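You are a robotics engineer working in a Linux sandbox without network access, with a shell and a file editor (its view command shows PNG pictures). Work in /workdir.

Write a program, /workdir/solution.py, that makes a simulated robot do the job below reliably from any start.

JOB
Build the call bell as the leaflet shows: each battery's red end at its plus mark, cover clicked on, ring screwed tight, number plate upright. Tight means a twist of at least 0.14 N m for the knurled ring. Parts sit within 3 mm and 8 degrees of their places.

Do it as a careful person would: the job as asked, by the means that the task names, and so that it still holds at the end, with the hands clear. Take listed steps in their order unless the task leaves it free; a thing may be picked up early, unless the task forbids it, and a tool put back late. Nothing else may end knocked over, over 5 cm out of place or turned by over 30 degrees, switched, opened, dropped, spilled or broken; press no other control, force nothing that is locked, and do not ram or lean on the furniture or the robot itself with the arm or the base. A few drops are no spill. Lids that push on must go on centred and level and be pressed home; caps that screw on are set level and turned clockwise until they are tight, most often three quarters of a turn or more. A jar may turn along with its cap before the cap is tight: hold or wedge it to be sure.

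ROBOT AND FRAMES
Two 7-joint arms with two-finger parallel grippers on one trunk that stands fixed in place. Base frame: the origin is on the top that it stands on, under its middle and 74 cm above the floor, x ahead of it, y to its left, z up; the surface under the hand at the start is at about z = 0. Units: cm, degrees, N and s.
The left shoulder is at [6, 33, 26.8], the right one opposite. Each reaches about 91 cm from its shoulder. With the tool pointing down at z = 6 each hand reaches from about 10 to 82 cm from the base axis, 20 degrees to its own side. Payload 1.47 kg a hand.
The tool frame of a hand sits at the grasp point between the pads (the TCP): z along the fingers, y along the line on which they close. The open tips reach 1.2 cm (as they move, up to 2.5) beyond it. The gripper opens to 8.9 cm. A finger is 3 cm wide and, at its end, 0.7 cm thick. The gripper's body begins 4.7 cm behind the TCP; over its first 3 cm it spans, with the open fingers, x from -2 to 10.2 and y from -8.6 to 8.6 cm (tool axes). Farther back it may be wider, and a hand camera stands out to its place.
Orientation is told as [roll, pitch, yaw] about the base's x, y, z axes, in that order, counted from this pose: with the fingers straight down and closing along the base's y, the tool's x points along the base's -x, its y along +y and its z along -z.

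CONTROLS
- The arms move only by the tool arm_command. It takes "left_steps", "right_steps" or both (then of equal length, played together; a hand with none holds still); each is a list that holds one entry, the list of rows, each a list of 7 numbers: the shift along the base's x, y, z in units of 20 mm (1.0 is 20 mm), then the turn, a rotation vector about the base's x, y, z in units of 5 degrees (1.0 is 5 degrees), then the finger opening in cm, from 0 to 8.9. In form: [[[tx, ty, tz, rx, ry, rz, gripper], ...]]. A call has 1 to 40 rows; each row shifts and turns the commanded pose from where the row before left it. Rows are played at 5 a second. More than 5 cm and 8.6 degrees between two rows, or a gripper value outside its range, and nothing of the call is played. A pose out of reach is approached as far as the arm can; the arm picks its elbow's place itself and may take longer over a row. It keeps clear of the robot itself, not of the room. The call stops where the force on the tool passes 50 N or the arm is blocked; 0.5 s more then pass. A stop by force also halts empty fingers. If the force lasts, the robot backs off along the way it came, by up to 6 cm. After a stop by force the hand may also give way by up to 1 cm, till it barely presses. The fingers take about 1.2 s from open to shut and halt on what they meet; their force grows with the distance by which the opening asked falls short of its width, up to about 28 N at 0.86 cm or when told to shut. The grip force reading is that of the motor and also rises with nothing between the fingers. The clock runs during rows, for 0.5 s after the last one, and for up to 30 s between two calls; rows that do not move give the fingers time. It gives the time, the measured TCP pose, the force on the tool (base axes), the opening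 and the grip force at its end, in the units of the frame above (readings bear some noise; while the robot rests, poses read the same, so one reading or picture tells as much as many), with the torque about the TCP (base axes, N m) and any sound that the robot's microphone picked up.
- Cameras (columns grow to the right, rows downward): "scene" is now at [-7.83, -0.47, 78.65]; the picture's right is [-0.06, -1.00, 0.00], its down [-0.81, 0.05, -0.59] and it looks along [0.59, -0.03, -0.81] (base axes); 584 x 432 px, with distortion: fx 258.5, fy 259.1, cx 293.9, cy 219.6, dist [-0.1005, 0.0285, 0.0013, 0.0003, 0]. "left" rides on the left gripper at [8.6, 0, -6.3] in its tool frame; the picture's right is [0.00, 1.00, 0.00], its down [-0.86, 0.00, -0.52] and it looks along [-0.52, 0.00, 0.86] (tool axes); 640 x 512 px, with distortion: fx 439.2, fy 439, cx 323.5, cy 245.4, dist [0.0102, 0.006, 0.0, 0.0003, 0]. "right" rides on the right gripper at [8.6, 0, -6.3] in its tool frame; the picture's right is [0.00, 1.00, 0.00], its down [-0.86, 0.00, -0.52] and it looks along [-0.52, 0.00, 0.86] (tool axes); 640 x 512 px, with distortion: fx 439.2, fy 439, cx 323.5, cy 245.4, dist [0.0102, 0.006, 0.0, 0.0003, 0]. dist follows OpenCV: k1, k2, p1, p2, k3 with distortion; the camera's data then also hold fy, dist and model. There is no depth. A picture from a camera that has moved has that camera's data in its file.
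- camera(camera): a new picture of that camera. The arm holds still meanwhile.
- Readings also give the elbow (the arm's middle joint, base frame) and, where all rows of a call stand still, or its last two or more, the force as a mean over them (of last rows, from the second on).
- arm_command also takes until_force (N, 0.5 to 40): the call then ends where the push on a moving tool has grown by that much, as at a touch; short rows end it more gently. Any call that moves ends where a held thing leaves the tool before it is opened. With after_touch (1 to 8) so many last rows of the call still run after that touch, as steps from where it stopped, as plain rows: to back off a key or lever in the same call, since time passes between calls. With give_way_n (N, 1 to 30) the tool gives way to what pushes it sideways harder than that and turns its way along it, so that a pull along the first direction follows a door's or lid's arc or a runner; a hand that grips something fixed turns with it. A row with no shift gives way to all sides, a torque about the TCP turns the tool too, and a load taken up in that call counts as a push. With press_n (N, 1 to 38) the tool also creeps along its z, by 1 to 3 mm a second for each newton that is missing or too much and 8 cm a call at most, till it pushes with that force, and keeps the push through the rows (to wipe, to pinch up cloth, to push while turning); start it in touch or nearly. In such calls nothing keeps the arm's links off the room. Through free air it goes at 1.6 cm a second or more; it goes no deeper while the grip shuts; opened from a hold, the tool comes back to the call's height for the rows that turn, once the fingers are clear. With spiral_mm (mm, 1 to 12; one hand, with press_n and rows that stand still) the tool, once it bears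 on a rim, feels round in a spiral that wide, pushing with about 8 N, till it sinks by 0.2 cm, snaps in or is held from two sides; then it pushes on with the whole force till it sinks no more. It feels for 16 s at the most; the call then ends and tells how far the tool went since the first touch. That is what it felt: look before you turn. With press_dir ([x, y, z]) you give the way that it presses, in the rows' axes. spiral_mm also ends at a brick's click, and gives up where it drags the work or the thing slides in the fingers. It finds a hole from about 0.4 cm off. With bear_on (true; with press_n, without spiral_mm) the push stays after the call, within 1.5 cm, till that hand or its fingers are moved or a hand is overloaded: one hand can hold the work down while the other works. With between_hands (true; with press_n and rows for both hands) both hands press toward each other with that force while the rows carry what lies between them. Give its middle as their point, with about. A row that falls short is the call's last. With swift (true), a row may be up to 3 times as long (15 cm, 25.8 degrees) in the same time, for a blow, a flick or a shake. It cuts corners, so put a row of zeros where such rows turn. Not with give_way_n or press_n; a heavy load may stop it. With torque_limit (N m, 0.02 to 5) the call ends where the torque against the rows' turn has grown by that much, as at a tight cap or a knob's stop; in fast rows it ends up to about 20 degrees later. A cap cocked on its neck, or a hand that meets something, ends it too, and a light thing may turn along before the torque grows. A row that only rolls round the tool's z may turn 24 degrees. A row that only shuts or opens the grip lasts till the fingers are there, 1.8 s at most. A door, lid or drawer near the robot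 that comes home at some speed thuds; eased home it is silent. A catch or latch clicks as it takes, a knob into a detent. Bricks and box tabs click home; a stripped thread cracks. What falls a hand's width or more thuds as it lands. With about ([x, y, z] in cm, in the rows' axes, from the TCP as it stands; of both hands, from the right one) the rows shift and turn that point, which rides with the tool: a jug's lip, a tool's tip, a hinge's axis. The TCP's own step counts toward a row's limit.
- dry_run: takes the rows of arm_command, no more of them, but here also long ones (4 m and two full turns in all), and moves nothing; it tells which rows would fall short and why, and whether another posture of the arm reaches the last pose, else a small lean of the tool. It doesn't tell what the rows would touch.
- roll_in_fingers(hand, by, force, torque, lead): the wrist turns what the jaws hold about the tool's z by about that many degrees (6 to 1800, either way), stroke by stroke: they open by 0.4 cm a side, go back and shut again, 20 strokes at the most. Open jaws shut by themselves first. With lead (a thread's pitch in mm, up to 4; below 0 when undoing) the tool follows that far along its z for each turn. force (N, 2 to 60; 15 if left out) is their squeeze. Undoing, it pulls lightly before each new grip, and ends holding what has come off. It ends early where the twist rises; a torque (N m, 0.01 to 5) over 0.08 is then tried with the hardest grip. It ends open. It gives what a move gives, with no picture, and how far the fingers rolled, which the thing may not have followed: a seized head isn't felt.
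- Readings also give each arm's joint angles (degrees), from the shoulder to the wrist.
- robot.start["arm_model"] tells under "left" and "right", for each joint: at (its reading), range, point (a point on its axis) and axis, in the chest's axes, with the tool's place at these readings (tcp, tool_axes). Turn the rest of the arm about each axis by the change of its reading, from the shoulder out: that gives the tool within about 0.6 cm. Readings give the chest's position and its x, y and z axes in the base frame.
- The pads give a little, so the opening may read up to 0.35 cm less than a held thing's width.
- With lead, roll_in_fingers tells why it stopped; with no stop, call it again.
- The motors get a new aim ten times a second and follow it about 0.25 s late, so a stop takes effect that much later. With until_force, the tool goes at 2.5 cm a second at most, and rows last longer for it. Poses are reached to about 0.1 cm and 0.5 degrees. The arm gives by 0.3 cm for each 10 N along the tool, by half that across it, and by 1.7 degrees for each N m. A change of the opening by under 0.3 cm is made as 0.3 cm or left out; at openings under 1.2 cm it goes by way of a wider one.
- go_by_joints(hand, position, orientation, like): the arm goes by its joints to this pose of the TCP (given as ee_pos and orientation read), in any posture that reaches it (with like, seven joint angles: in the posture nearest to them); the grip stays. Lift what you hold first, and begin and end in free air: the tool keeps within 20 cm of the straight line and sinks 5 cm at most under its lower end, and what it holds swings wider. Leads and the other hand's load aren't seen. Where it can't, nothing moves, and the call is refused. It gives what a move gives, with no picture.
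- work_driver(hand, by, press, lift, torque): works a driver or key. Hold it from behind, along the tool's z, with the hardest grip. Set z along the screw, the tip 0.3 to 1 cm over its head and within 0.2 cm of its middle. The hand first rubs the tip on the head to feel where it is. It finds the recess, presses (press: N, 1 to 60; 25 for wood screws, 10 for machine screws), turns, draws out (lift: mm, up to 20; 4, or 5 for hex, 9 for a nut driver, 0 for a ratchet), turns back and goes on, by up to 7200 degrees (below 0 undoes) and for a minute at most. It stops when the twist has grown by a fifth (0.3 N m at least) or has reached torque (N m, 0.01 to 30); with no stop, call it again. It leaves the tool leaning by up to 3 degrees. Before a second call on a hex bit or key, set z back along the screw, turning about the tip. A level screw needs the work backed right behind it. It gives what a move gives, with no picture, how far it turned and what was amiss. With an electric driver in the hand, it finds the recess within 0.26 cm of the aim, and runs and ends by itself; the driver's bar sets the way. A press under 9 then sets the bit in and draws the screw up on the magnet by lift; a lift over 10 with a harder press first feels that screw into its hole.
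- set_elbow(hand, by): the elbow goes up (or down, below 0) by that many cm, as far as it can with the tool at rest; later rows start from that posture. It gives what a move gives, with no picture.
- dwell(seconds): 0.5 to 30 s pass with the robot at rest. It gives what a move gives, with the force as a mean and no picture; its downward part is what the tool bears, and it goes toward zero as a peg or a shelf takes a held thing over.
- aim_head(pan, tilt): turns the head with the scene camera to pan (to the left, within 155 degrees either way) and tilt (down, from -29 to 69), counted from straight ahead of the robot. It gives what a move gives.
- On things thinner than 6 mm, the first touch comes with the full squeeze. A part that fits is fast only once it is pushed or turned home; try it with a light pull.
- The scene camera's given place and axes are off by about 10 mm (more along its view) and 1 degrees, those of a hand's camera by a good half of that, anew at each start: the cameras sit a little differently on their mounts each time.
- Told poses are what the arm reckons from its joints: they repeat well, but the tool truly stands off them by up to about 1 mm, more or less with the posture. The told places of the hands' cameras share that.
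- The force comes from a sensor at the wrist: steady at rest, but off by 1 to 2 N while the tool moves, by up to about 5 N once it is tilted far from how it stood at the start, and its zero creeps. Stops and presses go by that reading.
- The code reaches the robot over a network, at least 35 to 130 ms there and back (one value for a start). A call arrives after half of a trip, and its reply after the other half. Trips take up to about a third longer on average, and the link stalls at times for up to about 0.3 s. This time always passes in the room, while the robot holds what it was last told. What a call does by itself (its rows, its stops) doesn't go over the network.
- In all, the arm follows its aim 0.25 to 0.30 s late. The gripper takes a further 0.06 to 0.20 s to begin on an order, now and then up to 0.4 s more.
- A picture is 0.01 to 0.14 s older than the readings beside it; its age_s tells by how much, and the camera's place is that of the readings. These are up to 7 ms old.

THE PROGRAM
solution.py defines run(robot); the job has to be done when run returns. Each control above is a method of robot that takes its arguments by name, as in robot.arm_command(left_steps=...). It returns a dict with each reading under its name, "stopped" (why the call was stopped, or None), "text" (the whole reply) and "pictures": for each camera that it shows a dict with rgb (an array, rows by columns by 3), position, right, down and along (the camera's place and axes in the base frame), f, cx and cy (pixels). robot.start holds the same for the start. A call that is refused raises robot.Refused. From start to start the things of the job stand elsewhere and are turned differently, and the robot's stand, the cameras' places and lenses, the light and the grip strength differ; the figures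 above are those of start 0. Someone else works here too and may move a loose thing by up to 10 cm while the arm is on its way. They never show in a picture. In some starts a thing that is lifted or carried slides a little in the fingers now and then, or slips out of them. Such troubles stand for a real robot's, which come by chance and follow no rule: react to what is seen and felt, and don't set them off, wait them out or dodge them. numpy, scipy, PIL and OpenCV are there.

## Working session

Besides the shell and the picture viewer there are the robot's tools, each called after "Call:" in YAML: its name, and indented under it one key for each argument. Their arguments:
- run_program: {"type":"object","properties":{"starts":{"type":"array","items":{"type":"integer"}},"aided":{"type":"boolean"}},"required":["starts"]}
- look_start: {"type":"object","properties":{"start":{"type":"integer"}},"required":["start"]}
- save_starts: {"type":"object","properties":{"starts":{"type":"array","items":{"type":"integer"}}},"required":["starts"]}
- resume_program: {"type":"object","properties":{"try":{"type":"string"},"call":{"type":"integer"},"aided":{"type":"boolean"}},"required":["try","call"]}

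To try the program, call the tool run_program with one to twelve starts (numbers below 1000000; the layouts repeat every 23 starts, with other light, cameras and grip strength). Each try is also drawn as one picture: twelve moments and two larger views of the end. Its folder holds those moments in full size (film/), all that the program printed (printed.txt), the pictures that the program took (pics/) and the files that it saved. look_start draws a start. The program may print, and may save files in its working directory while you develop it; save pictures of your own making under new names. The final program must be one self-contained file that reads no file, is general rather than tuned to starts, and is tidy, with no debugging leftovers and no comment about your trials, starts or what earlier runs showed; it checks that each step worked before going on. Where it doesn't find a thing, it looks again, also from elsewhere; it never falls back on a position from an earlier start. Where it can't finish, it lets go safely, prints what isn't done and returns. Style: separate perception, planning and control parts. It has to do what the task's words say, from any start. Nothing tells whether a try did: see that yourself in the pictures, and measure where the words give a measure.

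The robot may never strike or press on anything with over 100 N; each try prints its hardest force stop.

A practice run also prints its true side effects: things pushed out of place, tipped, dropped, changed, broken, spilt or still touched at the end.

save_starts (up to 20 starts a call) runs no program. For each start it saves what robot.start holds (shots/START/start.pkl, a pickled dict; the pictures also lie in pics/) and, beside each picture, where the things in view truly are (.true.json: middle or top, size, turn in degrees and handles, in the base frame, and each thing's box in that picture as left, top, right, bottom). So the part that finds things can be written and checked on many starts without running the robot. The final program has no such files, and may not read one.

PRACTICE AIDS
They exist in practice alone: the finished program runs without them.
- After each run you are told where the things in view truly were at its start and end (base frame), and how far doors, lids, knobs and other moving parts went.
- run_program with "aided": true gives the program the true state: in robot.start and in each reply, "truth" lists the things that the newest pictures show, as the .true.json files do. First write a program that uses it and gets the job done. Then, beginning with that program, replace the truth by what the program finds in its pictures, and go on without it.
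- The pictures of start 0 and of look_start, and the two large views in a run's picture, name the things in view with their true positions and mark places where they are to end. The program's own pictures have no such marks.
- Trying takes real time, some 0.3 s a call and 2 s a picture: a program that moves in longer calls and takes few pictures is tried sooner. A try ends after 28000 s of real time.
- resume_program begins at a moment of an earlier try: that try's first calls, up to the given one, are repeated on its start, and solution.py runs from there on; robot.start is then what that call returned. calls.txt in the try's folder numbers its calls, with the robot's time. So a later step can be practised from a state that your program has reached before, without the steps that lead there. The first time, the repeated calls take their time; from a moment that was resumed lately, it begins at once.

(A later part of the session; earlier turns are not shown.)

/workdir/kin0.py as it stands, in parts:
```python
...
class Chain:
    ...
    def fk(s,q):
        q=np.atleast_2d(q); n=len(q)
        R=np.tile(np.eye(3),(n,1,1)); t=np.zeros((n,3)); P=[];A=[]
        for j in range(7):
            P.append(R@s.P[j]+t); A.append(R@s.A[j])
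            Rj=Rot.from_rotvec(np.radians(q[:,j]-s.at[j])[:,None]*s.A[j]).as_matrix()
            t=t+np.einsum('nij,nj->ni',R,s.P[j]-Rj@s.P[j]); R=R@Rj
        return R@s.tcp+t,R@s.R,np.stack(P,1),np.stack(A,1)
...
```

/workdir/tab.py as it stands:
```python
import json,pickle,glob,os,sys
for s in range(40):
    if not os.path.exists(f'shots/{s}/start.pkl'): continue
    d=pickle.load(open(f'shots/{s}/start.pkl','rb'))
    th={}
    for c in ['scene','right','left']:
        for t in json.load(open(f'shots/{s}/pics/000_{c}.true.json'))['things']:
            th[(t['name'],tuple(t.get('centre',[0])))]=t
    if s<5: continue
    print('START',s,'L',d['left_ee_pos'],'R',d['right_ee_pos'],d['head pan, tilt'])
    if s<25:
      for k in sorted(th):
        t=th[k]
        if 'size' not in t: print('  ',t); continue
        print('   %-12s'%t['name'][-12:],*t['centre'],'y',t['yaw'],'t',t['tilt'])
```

View /workdir/start0/pics/000_scene.png

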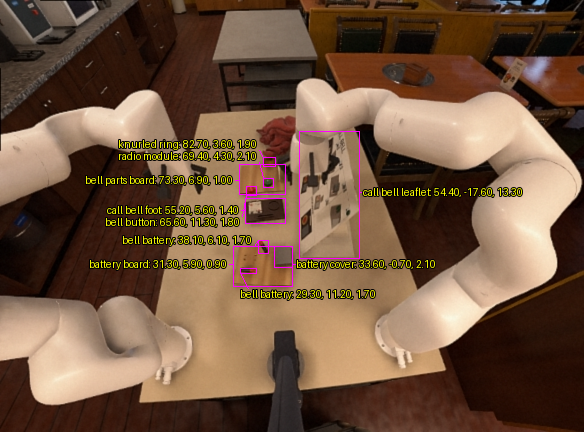

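```bash
cd /workdir && cat an1.py an2.py mont.py && python3 tab.py | head -330 && ls runs/004_start0 runs/005_start0
```

```text
from xlib import *
import pickle,re,json
np.set_printoptions(precision=3,suppress=True,linewidth=200)
L=[l for l in open('runs/005_start0/printed.txt') if l.startswith('  t')]
P=[(json.loads(re.findall(r'\[[^\]]*\]',l)[0]),json.loads(re.findall(r'\[[^\]]*\]',l)[1])) for l in L]
idx=list(range(4,15))+list(range(17,21))
views=[]
for k,i in enumerate(idx):
    p=pickle.load(open('runs/005_start0/p_%02d.pkl'%(k+2),'rb'))['pictures']['left']
    t=np.array(P[i][0]);R=Rof(P[i][1]);C=np.array([p['right'],p['down'],p['along']]).T
    views.append((p,t,R))
    if __name__=='__main__': print(k+2,t,P[i][1],R.T@(p['position']-t),np.degrees(Rot.from_matrix(CAMR.T@R.T@C).as_rotvec()))
from an1 import *
from scipy.optimize import least_squares
def proj(p,X,he=np.zeros(6)):
    C=np.array([p['right'],p['down'],p['along']]).T
    c=p['position']+C@he[:3]; C=C@Rot.from_rotvec(np.radians(he[3:])).as_matrix()
    Y=(np.atleast_2d(X)-c)@C; x=Y[:,0]/Y[:,2]; y=Y[:,1]/Y[:,2]; r=x*x+y*y
    k1,k2,p1,p2,k3=p['dist']; s=1+r*(k1+r*(k2+r*k3))
    return np.c_[p['f']*(x*s+2*p1*x*y+p2*(r+2*x*x))+p['cx'],p['fy']*(y*s+p1*(r+2*y*y)+2*p2*x*y)+p['cy']]
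FR=Rot.from_euler('z',95,degrees=True).as_matrix(); Ft=np.array([55.2,5.6,0])
he=np.array([-.5,0,0,0,0,0.])
def corners(p,X,he):
    g=cv2.cvtColor(p['rgb'],cv2.COLOR_RGB2GRAY)
obs=[]
loc=np.array([[4.95,-2.3,1.5],[2.1,0.9,1.5],[4.95,.9,1.5],[2.1,-2.3,1.5]])
for it in range(3):
    obs=[]
    for k,(p,t,R) in enumerate(views):
        im=p['rgb'].astype(float)
        red=(im[...,0]-im[...,1])/(im[...,0]+im[...,1]+10)
        n,lab,st,ce=cv2.connectedComponentsWithStats((red>0.3).astype(np.uint8))
        uv=proj(p,loc@FR.T+Ft,he)
        for j in range(2):
            d=np.linalg.norm(ce-uv[j],axis=1); d[(st[:,4]<20)|(st[:,4]>900)]=1e9; i=d.argmin()
            if d[i]<20: obs.append((k,j,ce[i]))
    def res(x):
        return np.concatenate([proj(views[k][0],x[6:].reshape(-1,3)[j]@FR.T+Ft,x[:6])[0]-u for k,j,u in obs])
    r=least_squares(res,np.r_[he,loc[:2].ravel()],loss='soft_l1',f_scale=.5); he=r.x[:6]; loc[:2]=r.x[6:].reshape(-1,3)
if __name__=='__main__':
    print(len(obs),he,loc); print(res(r.x).reshape(-1,2).round(1).T)
    def rect(k,z,S=80,x0=-8,x1=8,y0=-5.5,y1=5.5):
        p=views[k][0]
        xs,ys=np.meshgrid(np.arange(x0,x1,1/S),np.arange(y1,y0,-1/S))
        uv=proj(p,np.c_[xs.ravel(),ys.ravel(),np.full(xs.size,z)]@FR.T+Ft,he).astype(np.float32).reshape(*xs.shape,2)
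        im=cv2.remap(p['rgb'][...,::-1],uv,None,cv2.INTER_CUBIC)
        im=(255*(im/255.)**0.6).astype(np.uint8)
        for x in range(int(x0),int(x1)+1): cv2.line(im,(int((x-x0)*S),0),(int((x-x0)*S),2000),(0,255,0),1); cv2.putText(im,str(x),(int((x-x0)*S),12),0,.5,(255,255,255))
        for y in range(int(y0),int(y1)+1): cv2.line(im,(0,int((y1-y)*S)),(3000,int((y1-y)*S)),(0,255,0),1); cv2.putText(im,str(y),(0,int((y1-y)*S)),0,.5,(255,255,255))
        return im
    cv2.imwrite('v/a.png',rect(2,loc[0,2]))
import sys,cv2,numpy as np
def mont(files,out,cols=3,scale=1.0,labels=None):
    ims=[cv2.imread(f) if isinstance(f,str) else f for f in files]
    h=max(i.shape[0] for i in ims); w=max(i.shape[1] for i in ims)
    rows=(len(ims)+cols-1)//cols
    M=np.zeros((rows*h,cols*w,3),np.uint8)
    for k,i in enumerate(ims):
        i=i.copy()
        if labels: cv2.putText(i,str(labels[k]),(5,20),0,0.6,(0,255,255),2)
        M[k//cols*h:k//cols*h+i.shape[0],k%cols*w:k%cols*w+i.shape[1]]=i
    if scale!=1: M=cv2.resize(M,None,fx=scale,fy=scale,interpolation=cv2.INTER_AREA if scale<1 else cv2.INTER_CUBIC)
    cv2.imwrite(out,M)
if __name__=='__main__':
    mont(sys.argv[4:],sys.argv[1],int(sys.argv[2]),float(sys.argv[3]),[f.split('/')[-1][:-4] for f in sys.argv[4:]])
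START 5 L [45.02, 10.9, 27.63] R [36.69, -28.22, 31.67] [-9.5, 62.0]
   attery board 26.7 -20.4 0.9 y -92.0 t 0
   attery cover 30.9 -24.2 2.1 y 20.0 t 0
   bell battery 12.5 -23.0 0.7 y -149.0 t 34
   bell battery 16.4 -34.3 0.7 y -98.0 t 169
   bell button  32.9 26.4 1.8 y 108.0 t 0
    parts board 28.0 18.1 1.0 y -92.0 t 0
   ll bell foot 20.5 -2.7 1.4 y 128.0 t 0
   bell leaflet 52.3 -0.2 13.3 y -81.0 t 0
   knurled ring 29.0 18.1 2.1 y -92.0 t 0
   radio module 20.9 17.1 2.1 y 23.0 t 0
   {'name': 'red uniform t-shirt', 'centre': [39.7, 44.1, 4.0], 'corners': [[48.0, 34.5, 0.2], [46.2, 52.3, 5.4], [26.6, 52.2, 1.3], [31.4, 31.3, 0.7]], 'top_z': 12.1, 'own_corners': [[27.8, 44.6, 0.6], [40.7, 45.3, 0.2], [29.6, 33.1, 0.9], [31.3, 50.9, 0.1]], 'lies_open': 0.13, 'neck': [51.1, 41.2, 0.5], 'box': [619, -25, 662, 179]}
   number plate 35.5 17.9 4.0 y -92.0 t 0
START 6 L [38.15, 34.99, 30.27] R [49.34, -3.29, 27.71] [2.4, 55.8]
   attery board 30.7 8.0 0.9 y -172.0 t 0
   attery cover 34.8 1.3 2.1 y -126.0 t 0
   bell battery 23.2 19.3 0.7 y 85.0 t 180
   bell battery 36.3 10.8 1.7 y -19.0 t 0
   bell button  63.6 19.0 1.8 y -109.0 t 0
    parts board 71.8 12.1 1.0 y -167.0 t 0
   ll bell foot 49.0 10.9 1.4 y -174.0 t 0
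   bell leaflet 54.7 -15.0 13.3 y -173.0 t 0
   knurled ring 65.4 6.1 2.1 y 101.0 t 0
   radio module 74.6 9.1 2.1 y -156.0 t 0
   number plate 73.4 4.8 4.0 y -167.0 t 0
START 7 L [42.9, 32.13, 28.2] R [46.26, -3.16, 28.33] [17.9, 48.0]
   attery board 30.5 10.8 0.9 y -180.0 t 0
   attery cover 24.8 4.9 2.1 y 25.0 t 0
   bell battery 19.1 26.2 0.7 y 132.0 t 115
   bell battery 35.8 16.5 1.7 y -79.0 t 0
   bell button  79.1 14.2 1.4 y 79.0 t 21
    parts board 69.5 13.4 1.0 y -179.0 t 0
   ll bell foot 49.9 9.8 1.4 y -90.0 t 0
   bell leaflet 47.6 -11.2 13.3 y -176.0 t 0
   knurled ring 62.2 13.3 2.1 y -104.0 t 0
   radio module 60.2 4.6 1.7 y 141.0 t 23
   number plate 69.7 5.9 4.0 y -179.0 t 0
START 8 L [40.56, 22.28, 25.56] R [45.4, -8.97, 26.8] [14.8, 53.8]
   attery board 31.7 11.1 0.9 y 179.0 t 0
   attery cover 33.4 3.9 2.1 y -76.0 t 0
   bell battery 25.8 15.9 1.7 y -118.0 t 0
   bell battery 37.2 22.9 0.7 y -86.0 t 158
   bell button  78.2 14.0 1.8 y -66.0 t 0
    parts board 71.3 9.9 1.0 y 177.0 t 0
   ll bell foot 50.7 6.4 1.4 y 30.0 t 0
   bell leaflet 51.3 -13.8 13.3 y 179.0 t 0
   knurled ring 71.3 8.9 2.1 y 177.0 t 0
   radio module 71.3 18.7 2.1 y 91.0 t 0
   number plate 71.0 2.4 4.0 y 177.0 t 0
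START 9 L [37.34, 27.28, 32.27] R [46.09, -4.25, 25.61] [9.2, 55.9]
   attery board 23.5 12.9 0.9 y 180.0 t 0
   attery cover 25.1 3.8 2.1 y -117.0 t 0
   bell battery 20.0 15.0 1.7 y -87.0 t 0
   bell battery 28.2 14.1 1.7 y 100.0 t 0
   bell button  63.5 15.4 1.8 y -31.0 t 0
    parts board 65.9 17.5 1.0 y -177.0 t 0
   ll bell foot 46.3 12.6 1.4 y -173.0 t 0
   bell leaflet 45.6 -10.8 13.3 y -171.0 t 0
   knurled ring 75.0 14.6 2.0 y 90.0 t 21
   radio module 57.3 25.9 2.1 y -54.0 t 0
   number plate 66.3 10.0 4.0 y -177.0 t 0
START 10 L [46.22, 43.04, 31.23] R [45.8, -6.49, 25.4] [12.9, 58.8]
   attery board 21.6 9.5 0.9 y -165.0 t 0
   attery cover 16.4 4.7 2.1 y 132.0 t 0
   bell battery 16.0 18.6 1.5 y -174.0 t 20
   bell battery 25.5 19.6 1.7 y 160.0 t 0
   bell button  71.2 17.7 1.8 y 20.0 t 0
    parts board 63.0 13.1 1.0 y 178.0 t 0
   ll bell foot 45.7 8.2 1.4 y 85.0 t 0
   bell leaflet 35.3 -14.7 13.3 y -173.0 t 0
   knurled ring 62.9 12.1 2.1 y 178.0 t 0
   radio module 64.2 19.7 2.1 y -66.0 t 0
   number plate 62.6 5.6 4.0 y 178.0 t 0
START 11 L [35.67, 29.49, 34.97] R [45.51, -8.56, 24.16] [12.7, 55.6]
   attery board 28.6 10.4 0.9 y -178.0 t 0
   attery cover 28.2 1.1 2.1 y 83.0 t 0
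   bell battery 22.0 14.1 1.7 y -50.0 t 0
   bell battery 30.1 22.7 0.7 y -101.0 t 157
   bell button  71.8 20.1 1.5 y -30.0 t 24
    parts board 68.1 9.9 1.0 y 179.0 t 0
   ll bell foot 48.4 12.6 1.4 y -61.0 t 0
   bell leaflet 54.7 -15.8 13.3 y -176.0 t 0
   knurled ring 68.1 8.9 2.1 y 179.0 t 0
   radio module 61.6 10.8 2.1 y 12.0 t 0
   number plate 67.9 2.4 4.0 y 179.0 t 0
START 12 L [39.67, 23.88, 32.18] R [37.16, -12.34, 32.46] [4.3, 53.7]
   attery board 30.4 9.7 0.9 y 162.0 t 0
   attery cover 35.6 4.1 2.1 y 177.0 t 0
   bell battery 26.3 18.7 1.7 y -151.0 t 0
   bell battery 33.0 15.1 1.7 y -145.0 t 0
   bell button  79.3 -1.2 1.6 y 33.0 t 27
   ll bell foot 52.3 11.1 1.4 y 110.0 t 0
   bell leaflet 39.8 -17.4 13.3 y 168.0 t 0
   knurled ring 64.0 1.4 2.1 y -88.0 t 0
   radio module 65.7 12.8 2.1 y 19.0 t 0
   number plate 69.9 -4.1 4.0 y 174.0 t 0
START 13 L [48.48, 31.89, 25.59] R [44.27, -13.41, 26.36] [28.0, 52.8]
   attery board 32.0 11.0 0.9 y 175.0 t 0
   attery cover 29.8 3.8 2.1 y 37.0 t 0
   bell battery 28.7 13.3 1.7 y -125.0 t 0
   bell battery 38.9 18.9 1.7 y 147.0 t 0
   bell button  62.8 -1.4 1.6 y 77.0 t 29
    parts board 69.2 10.0 1.0 y -167.0 t 0
   ll bell foot 50.5 9.9 1.4 y -74.0 t 0
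   bell leaflet 54.4 -16.7 13.3 y 175.0 t 0
   knurled ring 74.9 11.8 2.1 y -58.0 t 0
   radio module 62.9 18.9 1.9 y -96.0 t 30
   number plate 70.9 2.7 4.0 y -167.0 t 0
START 14 L [38.12, 52.76, 34.98] R [46.3, 0.19, 31.96] [24.4, 64.4]
   attery cover 14.6 9.7 2.1 y 16.0 t 0
   bell battery 2.0 13.2 1.7 y -4.0 t 0
   bell battery 6.7 20.1 1.7 y -137.0 t 0
   bell button  40.9 50.3 1.8 y -60.0 t 0
    parts board 41.0 38.2 1.0 y -141.0 t 0
   ll bell foot 26.4 24.9 1.4 y 65.0 t 0
   bell leaflet 41.9 4.9 13.3 y -137.0 t 0
   knurled ring 41.7 37.4 2.1 y -141.0 t 0
   radio module 30.6 40.7 2.1 y 177.0 t 0
   {'name': 'red uniform t-shirt', 'centre': [68.4, 46.4, 4.0], 'corners': [[66.5, 33.8, 0.2], [78.7, 46.9, 5.4], [65.9, 61.6, 1.3], [53.3, 44.3, 0.7]], 'top_z': 12.1, 'own_corners': [[61.0, 55.7, 0.6], [69.9, 46.4, 0.2], [53.4, 46.8, 0.9], [68.0, 57.1, 0.1]], 'lies_open': 0.13, 'neck': [73.6, 35.8, 0.5], 'box': [180, 234, 403, 441]}
   number plate 45.8 32.4 4.0 y -141.0 t 0
START 15 L [47.21, 43.94, 33.73] R [38.46, -7.18, 34.75] [4.7, 54.9]
   attery board 30.3 8.6 0.9 y 169.0 t 0
   attery cover 33.9 2.3 2.1 y -15.0 t 0
   bell battery 24.7 15.7 1.7 y -30.0 t 0
   bell battery 41.3 9.4 0.7 y 126.0 t 5
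   bell button  71.7 13.9 1.8 y -81.0 t 0
   ll bell foot 52.7 14.3 1.4 y 77.0 t 0
   bell leaflet 47.9 -16.9 13.3 y 172.0 t 0
   knurled ring 64.0 5.6 2.1 y -32.0 t 0
   radio module 79.0 15.6 2.1 y -130.0 t 0
   number plate 69.8 -0.1 4.0 y 177.0 t 0
START 16 L [36.46, 28.51, 31.29] R [38.57, -6.85, 32.43] [15.1, 56.1]
   attery board 23.1 10.7 0.9 y -168.0 t 0
   attery cover 20.9 5.4 2.1 y 1.0 t 0
   bell battery 19.2 20.5 0.7 y -75.0 t 0
   bell battery 27.5 19.8 1.7 y -76.0 t 0
   bell button  75.5 14.2 1.4 y 73.0 t 25
    parts board 66.1 15.0 1.0 y -177.0 t 0
   ll bell foot 46.9 10.0 1.4 y -24.0 t 0
   bell leaflet 46.2 -12.4 13.3 y 180.0 t 0
   knurled ring 63.8 13.0 2.1 y 103.0 t 0
   radio module 72.5 21.1 2.1 y -20.0 t 0
   number plate 66.6 7.5 4.0 y -177.0 t 0
START 17 L [39.89, 23.41, 32.76] R [45.54, -8.28, 24.11] [0.7, 55.9]
   attery board 35.1 10.1 0.9 y -170.0 t 0
   attery cover 32.1 3.5 2.1 y -116.0 t 0
   bell battery 27.7 14.3 1.7 y -107.0 t 0
   bell battery 36.7 15.4 1.7 y -170.0 t 0
   bell button  74.4 7.1 1.8 y -93.0 t 0
    parts board 69.9 10.1 1.0 y 180.0 t 0
   ll bell foot 52.9 5.7 1.4 y -104.0 t 0
   bell leaflet 44.2 -16.1 13.3 y 173.0 t 0
   knurled ring 67.5 7.4 2.1 y -96.0 t 0
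   radio module 68.1 20.4 1.8 y 152.0 t 26
   number plate 69.8 2.6 4.0 y 180.0 t 0
START 18 L [41.49, 48.85, 26.45] R [46.27, 1.02, 27.93] [20.0, 63.0]
   attery board 13.1 7.4 0.9 y -141.0 t 0
   attery cover 18.6 0.5 2.1 y 60.0 t 0
   bell battery 4.7 9.3 1.7 y 171.0 t 0
   bell battery 13.0 21.6 0.7 y 97.0 t 158
   bell button  55.8 31.0 1.8 y -67.0 t 0
    parts board 44.6 34.3 1.0 y -143.0 t 0
   ll bell foot 28.4 22.6 1.4 y 36.0 t 0
   bell leaflet 48.3 1.7 13.3 y -140.0 t 0
   knurled ring 48.5 38.5 2.1 y -110.0 t 0
   radio module 40.2 28.8 2.1 y -44.0 t 0
   {'name': 'red uniform t-shirt', 'centre': [72.0, 39.9, 4.0], 'corners': [[69.9, 27.4, 0.2], [82.3, 40.2, 5.4], [69.7, 55.1, 1.3], [56.8, 38.0, 0.7]], 'top_z': 12.1, 'own_corners': [[64.7, 49.3, 0.6], [73.5, 39.9, 0.2], [57.0, 40.5, 0.9], [71.7, 50.6, 0.1]], 'lies_open': 0.13, 'neck': [77.1, 29.2, 0.5], 'box': [101, 288, 380, 514]}
   number plate 49.1 28.3 4.0 y -143.0 t 0
START 19 L [36.34, 28.66, 33.57] R [37.68, -10.65, 33.75] [15.3, 54.1]
   attery board 27.0 11.0 0.9 y -176.0 t 0
   attery cover 28.8 2.4 2.1 y -51.0 t 0
   bell battery 20.3 13.1 1.7 y 152.0 t 0
   bell battery 29.2 16.2 1.7 y -176.0 t 0
   bell button  59.6 8.2 1.8 y 169.0 t 0
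   ll bell foot 45.7 8.3 1.4 y -152.0 t 0
   bell leaflet 45.4 -13.7 13.3 y -175.0 t 0
   knurled ring 66.5 13.2 2.1 y -10.0 t 0
   radio module 74.2 5.0 2.1 y 71.0 t 0
   number plate 66.3 5.7 4.0 y 176.0 t 0
START 20 L [42.04, 41.95, 24.3] R [46.23, 1.76, 32.88] [6.7, 58.4]
   attery board 27.2 9.2 0.9 y -174.0 t 0
   attery cover 31.9 3.9 2.1 y -171.0 t 0
   bell battery 15.6 10.3 0.7 y 58.0 t 164
   bell battery 33.2 17.8 1.7 y -131.0 t 0
   bell button  57.4 19.6 1.8 y -109.0 t 0
    parts board 65.4 14.3 1.0 y -170.0 t 0
   ll bell foot 45.5 15.5 1.4 y -167.0 t 0
   bell leaflet 41.3 -12.0 13.3 y -179.0 t 0
   knurled ring 59.4 10.9 2.1 y -91.0 t 0
   radio module 72.7 12.2 2.1 y -166.0 t 0
   number plate 66.7 6.9 4.0 y -170.0 t 0
START 21 L [42.0, 46.03, 26.38] R [38.76, -5.64, 33.91] [14.2, 57.6]
   attery board 26.0 11.5 0.9 y -170.0 t 0
   attery cover 31.7 9.1 2.1 y 9.0 t 0
   bell battery 18.7 9.7 1.5 y -90.0 t 22
   bell battery 29.9 18.6 1.7 y 24.0 t 0
   bell button  66.6 21.9 1.8 y -83.0 t 0
   ll bell foot 44.3 15.3 1.4 y -49.0 t 0
   bell leaflet 36.7 -15.2 13.3 y -176.0 t 0
   knurled ring 71.1 10.7 2.1 y 6.0 t 0
   radio module 60.0 20.3 2.1 y -52.0 t 0
   number plate 65.3 4.8 4.0 y -170.0 t 0
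START 22 L [39.08, 30.32, 33.54] R [38.97, -3.72, 30.48] [3.4, 55.6]
   attery board 31.0 11.5 0.9 y 176.0 t 0
   attery cover 26.0 6.0 2.1 y -77.0 t 0
   bell battery 28.9 16.7 1.7 y 176.0 t 0
   bell battery 35.6 13.4 1.7 y 120.0 t 0
   bell button  76.1 24.4 1.8 y -121.0 t 0
   ll bell foot 52.3 12.9 1.4 y -94.0 t 0
   bell leaflet 61.3 -11.6 13.3 y -175.0 t 0
   knurled ring 73.6 15.8 2.1 y -174.0 t 0
   radio module 65.3 6.8 1.9 y 69.0 t 32
   number plate 74.2 9.3 4.0 y -174.0 t 0
START 23 L [41.84, 19.8, 24.09] R [37.93, -9.62, 29.67] [29.8, 51.2]
   attery board 31.3 5.9 0.9 y 174.0 t 0
   attery cover 33.6 -0.7 2.1 y -89.0 t 0
   bell battery 29.3 11.1 1.7 y 174.0 t 0
   bell battery 38.1 6.1 1.7 y -65.0 t 0
   bell button  65.6 11.3 1.8 y 20.0 t 0
    parts board 73.3 6.9 1.0 y -178.0 t 0
   ll bell foot 55.2 5.6 1.4 y 95.0 t 0
   bell leaflet 54.4 -17.6 13.3 y 176.0 t 0
   knurled ring 82.7 3.6 1.9 y 12.0 t 18
   radio module 69.4 4.3 2.1 y -167.0 t 0
   number plate 73.5 -0.6 4.0 y -178.0 t 0
START 24 L [37.82, 26.67, 35.01] R [37.64, -10.81, 34.77] [19.2, 51.9]
   attery board 34.1 8.1 0.9 y -180.0 t 0
   attery cover 37.7 4.1 2.1 y 46.0 t 0
   bell battery 22.0 8.9 0.7 y 8.0 t 6
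   bell battery 40.9 15.9 1.7 y -98.0 t 0
   bell button  71.2 13.1 1.8 y -62.0 t 0
   ll bell foot 53.4 13.1 1.4 y -102.0 t 0
   bell leaflet 55.0 -16.9 13.3 y -177.0 t 0
   knurled ring 78.4 11.3 2.1 y -81.0 t 0
   radio module 72.5 22.4 1.7 y -56.0 t 25
   number plate 76.8 4.9 4.0 y -173.0 t 0
START 25 L [37.84, 10.03, 34.84] R [33.98, -19.51, 34.74] [6.0, 63.8]
START 26 L [41.92, 29.8, 26.75] R [38.47, -7.17, 30.36] [14.3, 52.0]
START 27 L [40.17, 36.22, 33.94] R [38.66, -6.68, 32.51] [6.7, 62.1]
START 28 L [46.15, 3.33, 25.25] R [39.03, -34.02, 31.92] [-2.9, 65.8]
START 29 L [46.43, 44.2, 26.09] R [38.73, -5.73, 32.6] [6.8, 55.0]
START 30 L [41.72, 37.14, 25.9] R [46.22, -2.51, 26.64] [17.4, 55.4]
START 31 L [44.04, 25.4, 24.44] R [53.06, -6.88, 26.6] [12.5, 53.1]
START 32 L [39.68, 33.57, 28.53] R [54.46, -1.54, 27.2] [30.8, 58.3]
START 33 L [49.43, 37.79, 29.85] R [46.09, -4.32, 24.21] [6.5, 58.7]
START 34 L [38.65, 36.86, 31.01] R [46.12, -3.99, 34.12] [4.7, 56.0]
START 35 L [40.51, 22.31, 30.44] R [44.01, -14.23, 26.13] [9.4, 53.9]
START 36 L [41.04, 21.47, 26.97] R [62.27, -22.02, 25.55] [3.5, 54.0]
START 38 L [41.52, 28.67, 33.02] R [45.0, -10.92, 26.62] [8.7, 53.9]
START 39 L [42.11, 38.45, 29.02] R [38.26, -8.41, 33.94] [15.2, 55.0]
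runs/004_start0:
calls.txt
film
film.png
p_01.pkl
p_01.png
p_02.pkl
p_02.png
p_03.pkl
p_03.png
p_04.pkl
p_04.png
p_05.pkl
p_05.png
p_06.pkl
p_06.png
p_07.pkl
p_07.png
p_08.pkl
p_08.png
p_09.pkl
p_09.png
p_10.pkl
p_10.png
p_11.pkl
p_11.png
p_12.pkl
p_12.png
p_13.pkl
p_13.png
pics
printed.txt
solution.py

runs/005_start0:
calls.txt
film
film.png
p_02.pkl
p_02.png
p_03.pkl
p_03.png
p_04.pkl
p_04.png
p_05.pkl
p_05.png
p_06.pkl
p_06.png
p_07.pkl
p_07.png
p_08.pkl
p_08.png
p_09.pkl
p_09.png
p_10.pkl
p_10.png
p_11.pkl
p_11.png
p_12.pkl
p_12.png
p_13.pkl
p_13.png
p_14.pkl
p_14.png
p_15.pkl
p_15.png
p_16.pkl
p_16.png
p_g0.pkl
p_g0.png
p_g2.pkl
p_g2.png
p_g4.pkl
p_g4.png
p_g6.pkl
p_g6.png
p_g8.pkl
p_g8.png
p_scene.pkl
p_scene.png
pics
printed.txt
solution.py
```

```bash
cd /workdir && python3 mont.py v/a.png 3 0.8 runs/004_start0/p_0[1-9].png && python3 mont.py v/b.png 3 0.8 runs/005_start0/p_0[2-7].png runs/005_start0/p_scene.png runs/005_start0/p_g2.png runs/005_start0/p_g8.png
```

```text
(no output)
```

View /workdir/v/a.png

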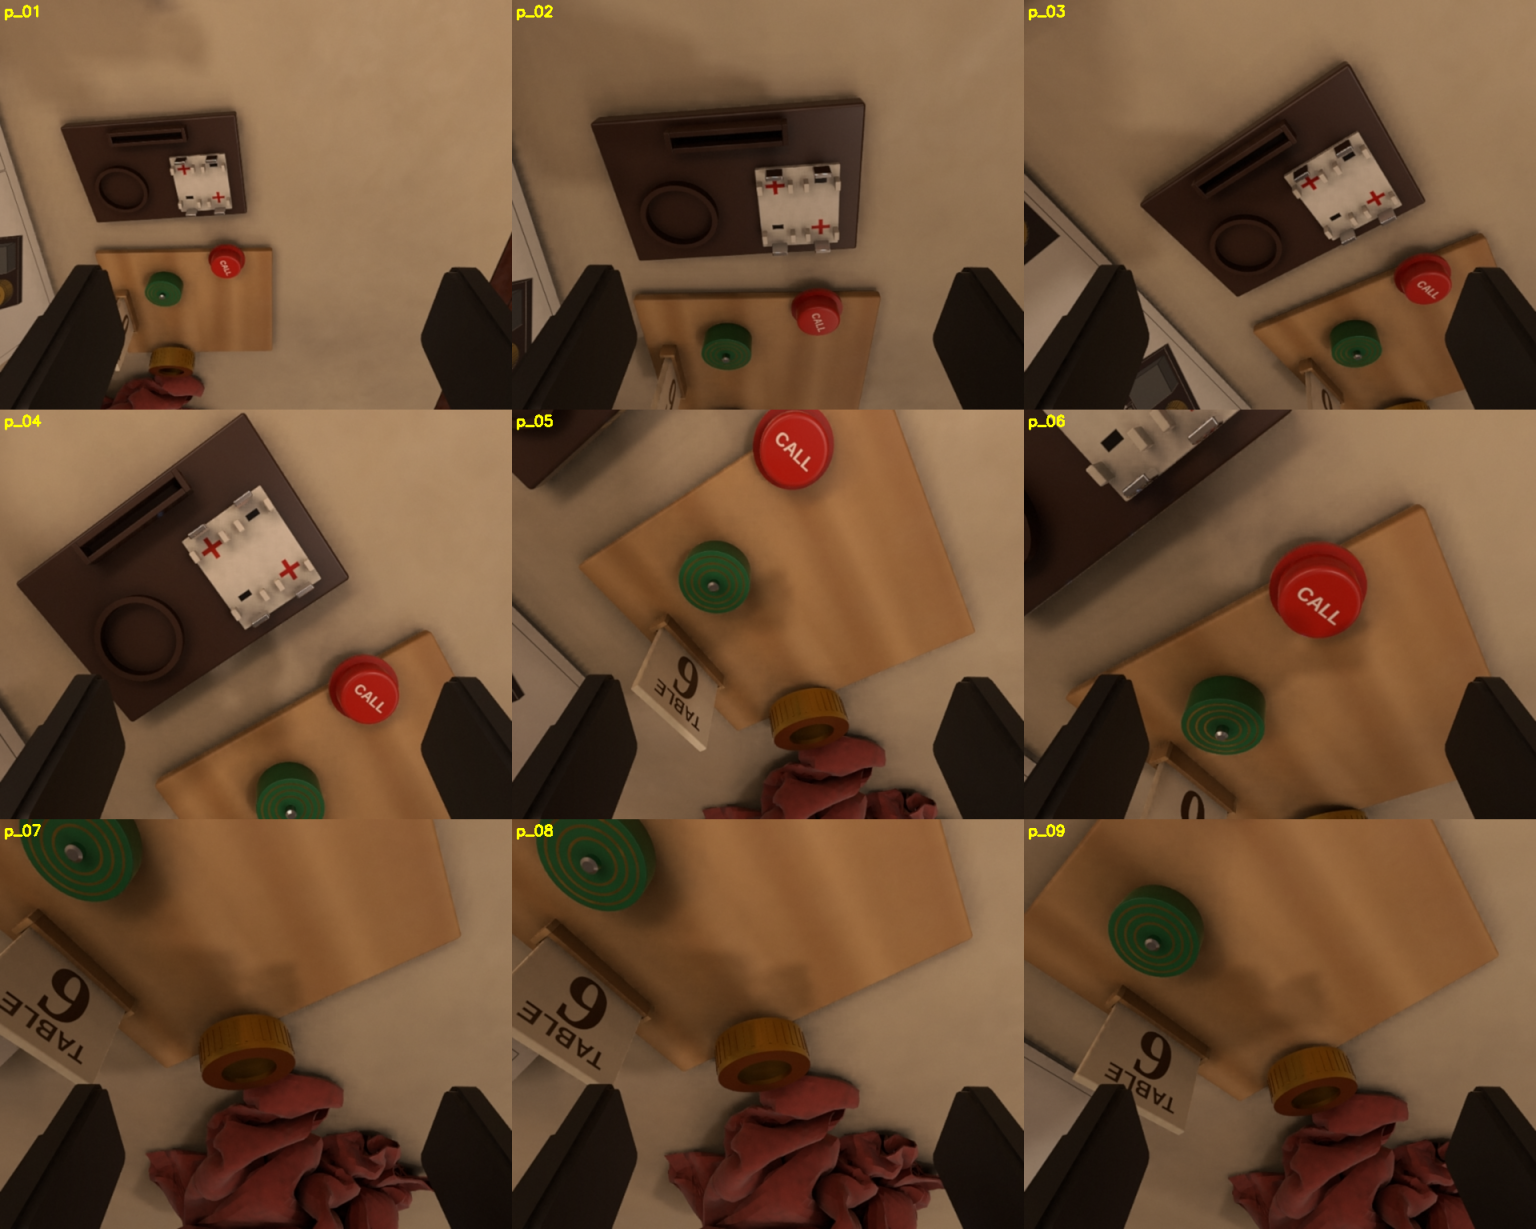

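View /workdir/v/b.png

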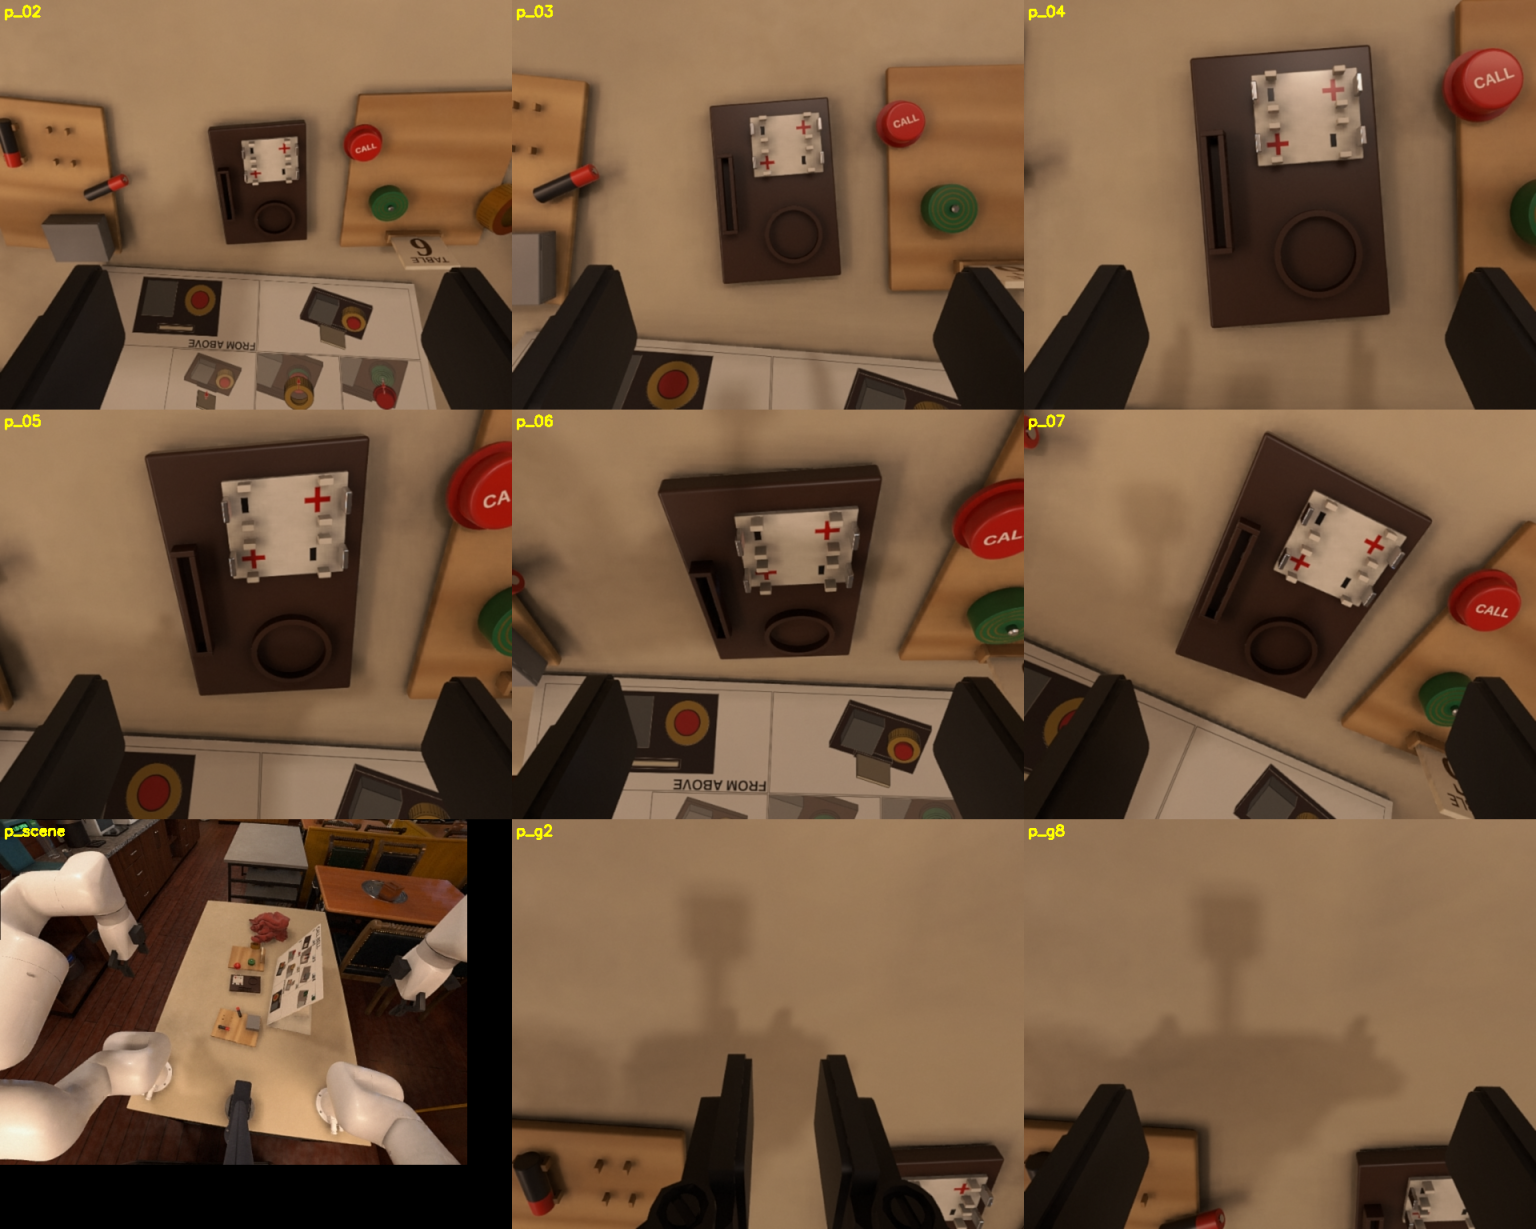

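```bash
cd /workdir && python3 -c "
import pickle,numpy as np,json
from kin0 import *
np.set_printoptions(precision=2,suppress=True,linewidth=200)
d=pickle.load(open('shots/0/start.pkl','rb'))
print(d.keys())
for h in ['left','right']:
    c=Chain(d,h); t,R,P,A=c.fk(np.array([0,0,0,90,0,90,0.])); print(np.c_[P[0],A[0]],t,R)
S=set()
for s in range(37):
    for cam in ['scene','left','right']:
        for t in json.load(open(f'shots/{s}/pics/000_{cam}.true.json'))['things']: S.add((t['name'],tuple(t.get('size',[]))))
print(sorted(S))
o=pickle.load(open('runs/011_start0/'+sorted(f for f in __import__('os').listdir('runs/011_start0') if f.endswith('pkl'))[0],'rb'))
print(o['truth'][:3]); print({k:v for k,v in o['pictures']['left'].items() if k!='rgb'}); print(o['last']['text'])
"; python3 mont.py v/a.png 4 0.66 shots/{1,2,3,4,5,6,7,14,18,21,25,28}/pics/000_scene.png
```

```text
dict_keys(['stopped', 'text', 'clock', 'left_ee_pos', 'left_orientation', 'left_ft_force', 'left_moment', 'left_grip_width', 'left_finger_force', 'left_joint angles', 'left_elbow', 'right_ee_pos', 'right_orientation', 'right_ft_force', 'right_moment', 'right_grip_width', 'right_finger_force', 'right_joint angles', 'right_elbow', 'chest position', 'chest axes', 'head pan, tilt', 'pictures', 'arm_model'])
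[[ 6.01 33.   26.8   0.    0.   -1.  ]
 [ 6.01 33.   26.8  -0.    1.    0.  ]
 [ 6.01 33.   56.1   0.   -0.   -1.  ]
 [11.26 33.   56.1  -0.    1.   -0.  ]
 [45.5  33.   63.86 -1.   -0.   -0.  ]
 [45.5  33.   63.86 -0.    1.   -0.  ]
 [53.1  33.01 54.16 -0.   -0.    1.  ]] [[53.09 33.02 39.18]] [[[ 1.  0.  0.]
  [ 0. -1.  0.]
  [ 0. -0. -1.]]]
[[  6.01 -33.    26.8    0.     0.     1.  ]
 [  6.01 -33.    26.8    0.     1.     0.  ]
 [  6.01 -33.    56.1    0.     0.     1.  ]
 [ 11.26 -33.    56.1    0.     1.     0.  ]
 [ 45.52 -33.    63.85   1.    -0.    -0.  ]
 [ 45.52 -33.    63.85   0.     1.     0.  ]
 [ 53.12 -33.01  54.15  -0.    -0.    -1.  ]] [[ 53.12 -33.01  39.17]] [[[ 1. -0. -0.]
  [-0. -1. -0.]
  [-0.  0. -1.]]]
[('battery board', (14.0, 19.0, 1.7)), ('battery cover', (5.6, 6.4, 2.2)), ('bell battery', (1.4, 5.0, 1.4)), ('bell button', (3.9, 3.9, 1.5)), ('bell parts board', (17.0, 19.0, 2.0)), ('call bell foot', (15.0, 10.0, 2.7)), ('call bell leaflet', (42.0, 19.3, 26.5)), ('knurled ring', (5.6, 5.6, 2.2)), ('radio module', (3.9, 3.9, 2.1)), ('red uniform t-shirt', ()), ('table number plate', (5.8, 0.5, 6.0))]
[{'name': 'call bell foot', 'centre': [55.2, 5.6, 1.4], 'size': [15.0, 10.0, 2.7], 'yaw': 95.0, 'tilt': 0, 'foot_top_z': [0.0, 2.7]}, {'name': 'bell battery', 'centre': [56.2, 8.0, 2.4], 'size': [1.4, 5.0, 1.4], 'yaw': 94.0, 'tilt': 3, 'foot_top_z': [1.7, 3.1]}, {'name': 'bell battery', 'centre': [56.0, 10.7, 2.4], 'size': [1.4, 5.0, 1.4], 'yaw': -85.0, 'tilt': 3, 'foot_top_z': [1.7, 3.1]}]
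{'position': array([69.31, 12.97, 20.4 ]), 'right': array([ 1.,  0., -0.]), 'down': array([ 0.  , -0.85,  0.52]), 'along': array([-0.  , -0.52, -0.85]), 'f': 439.2, 'cx': 323.5, 'cy': 245.4, 'fy': 439.0, 'dist': array([0.01, 0.01, 0.  , 0.  , 0.  ]), 'model': 'radial', 'age_s': 0.047}
clock: 145.8
left_ee_pos: [69.43, 4.31, 14.03]
left_orientation: [-0.1, -0.2, -89.9]
left_ft_force: [-0.5, -0.4, 0.1]
left_moment: [0.05, -0.08, -0.01]
left_grip_width: 5.19
left_finger_force: 0.0
left_joint angles: [24.4, 54.6, -0.2, 49.3, 0.4, 76.1, 114.2]
left_elbow: [30.5, 21.91, 39.49]
right_ee_pos: [27.98, -35.96, 38.0]
right_orientation: [-0.2, 0.0, 90.0]
right_ft_force: [0.3, 0.0, 0.2]
right_moment: [0.0, 0.06, 0.01]
right_grip_width: 8.88
right_finger_force: 0.1
right_joint angles: [-9.5, -48.2, 1.0, 130.3, 0.7, 97.8, 81.2]
right_elbow: [-12.08, -29.88, 50.22]
chest position: [0.01, 0.0, 26.8]
chest axes: [[1.0, 0.0, 0.0], [0.0, 1.0, 0.0], [0.0, 0.0, 1.0]]
head pan, tilt: [-3.3, 54.1]
```

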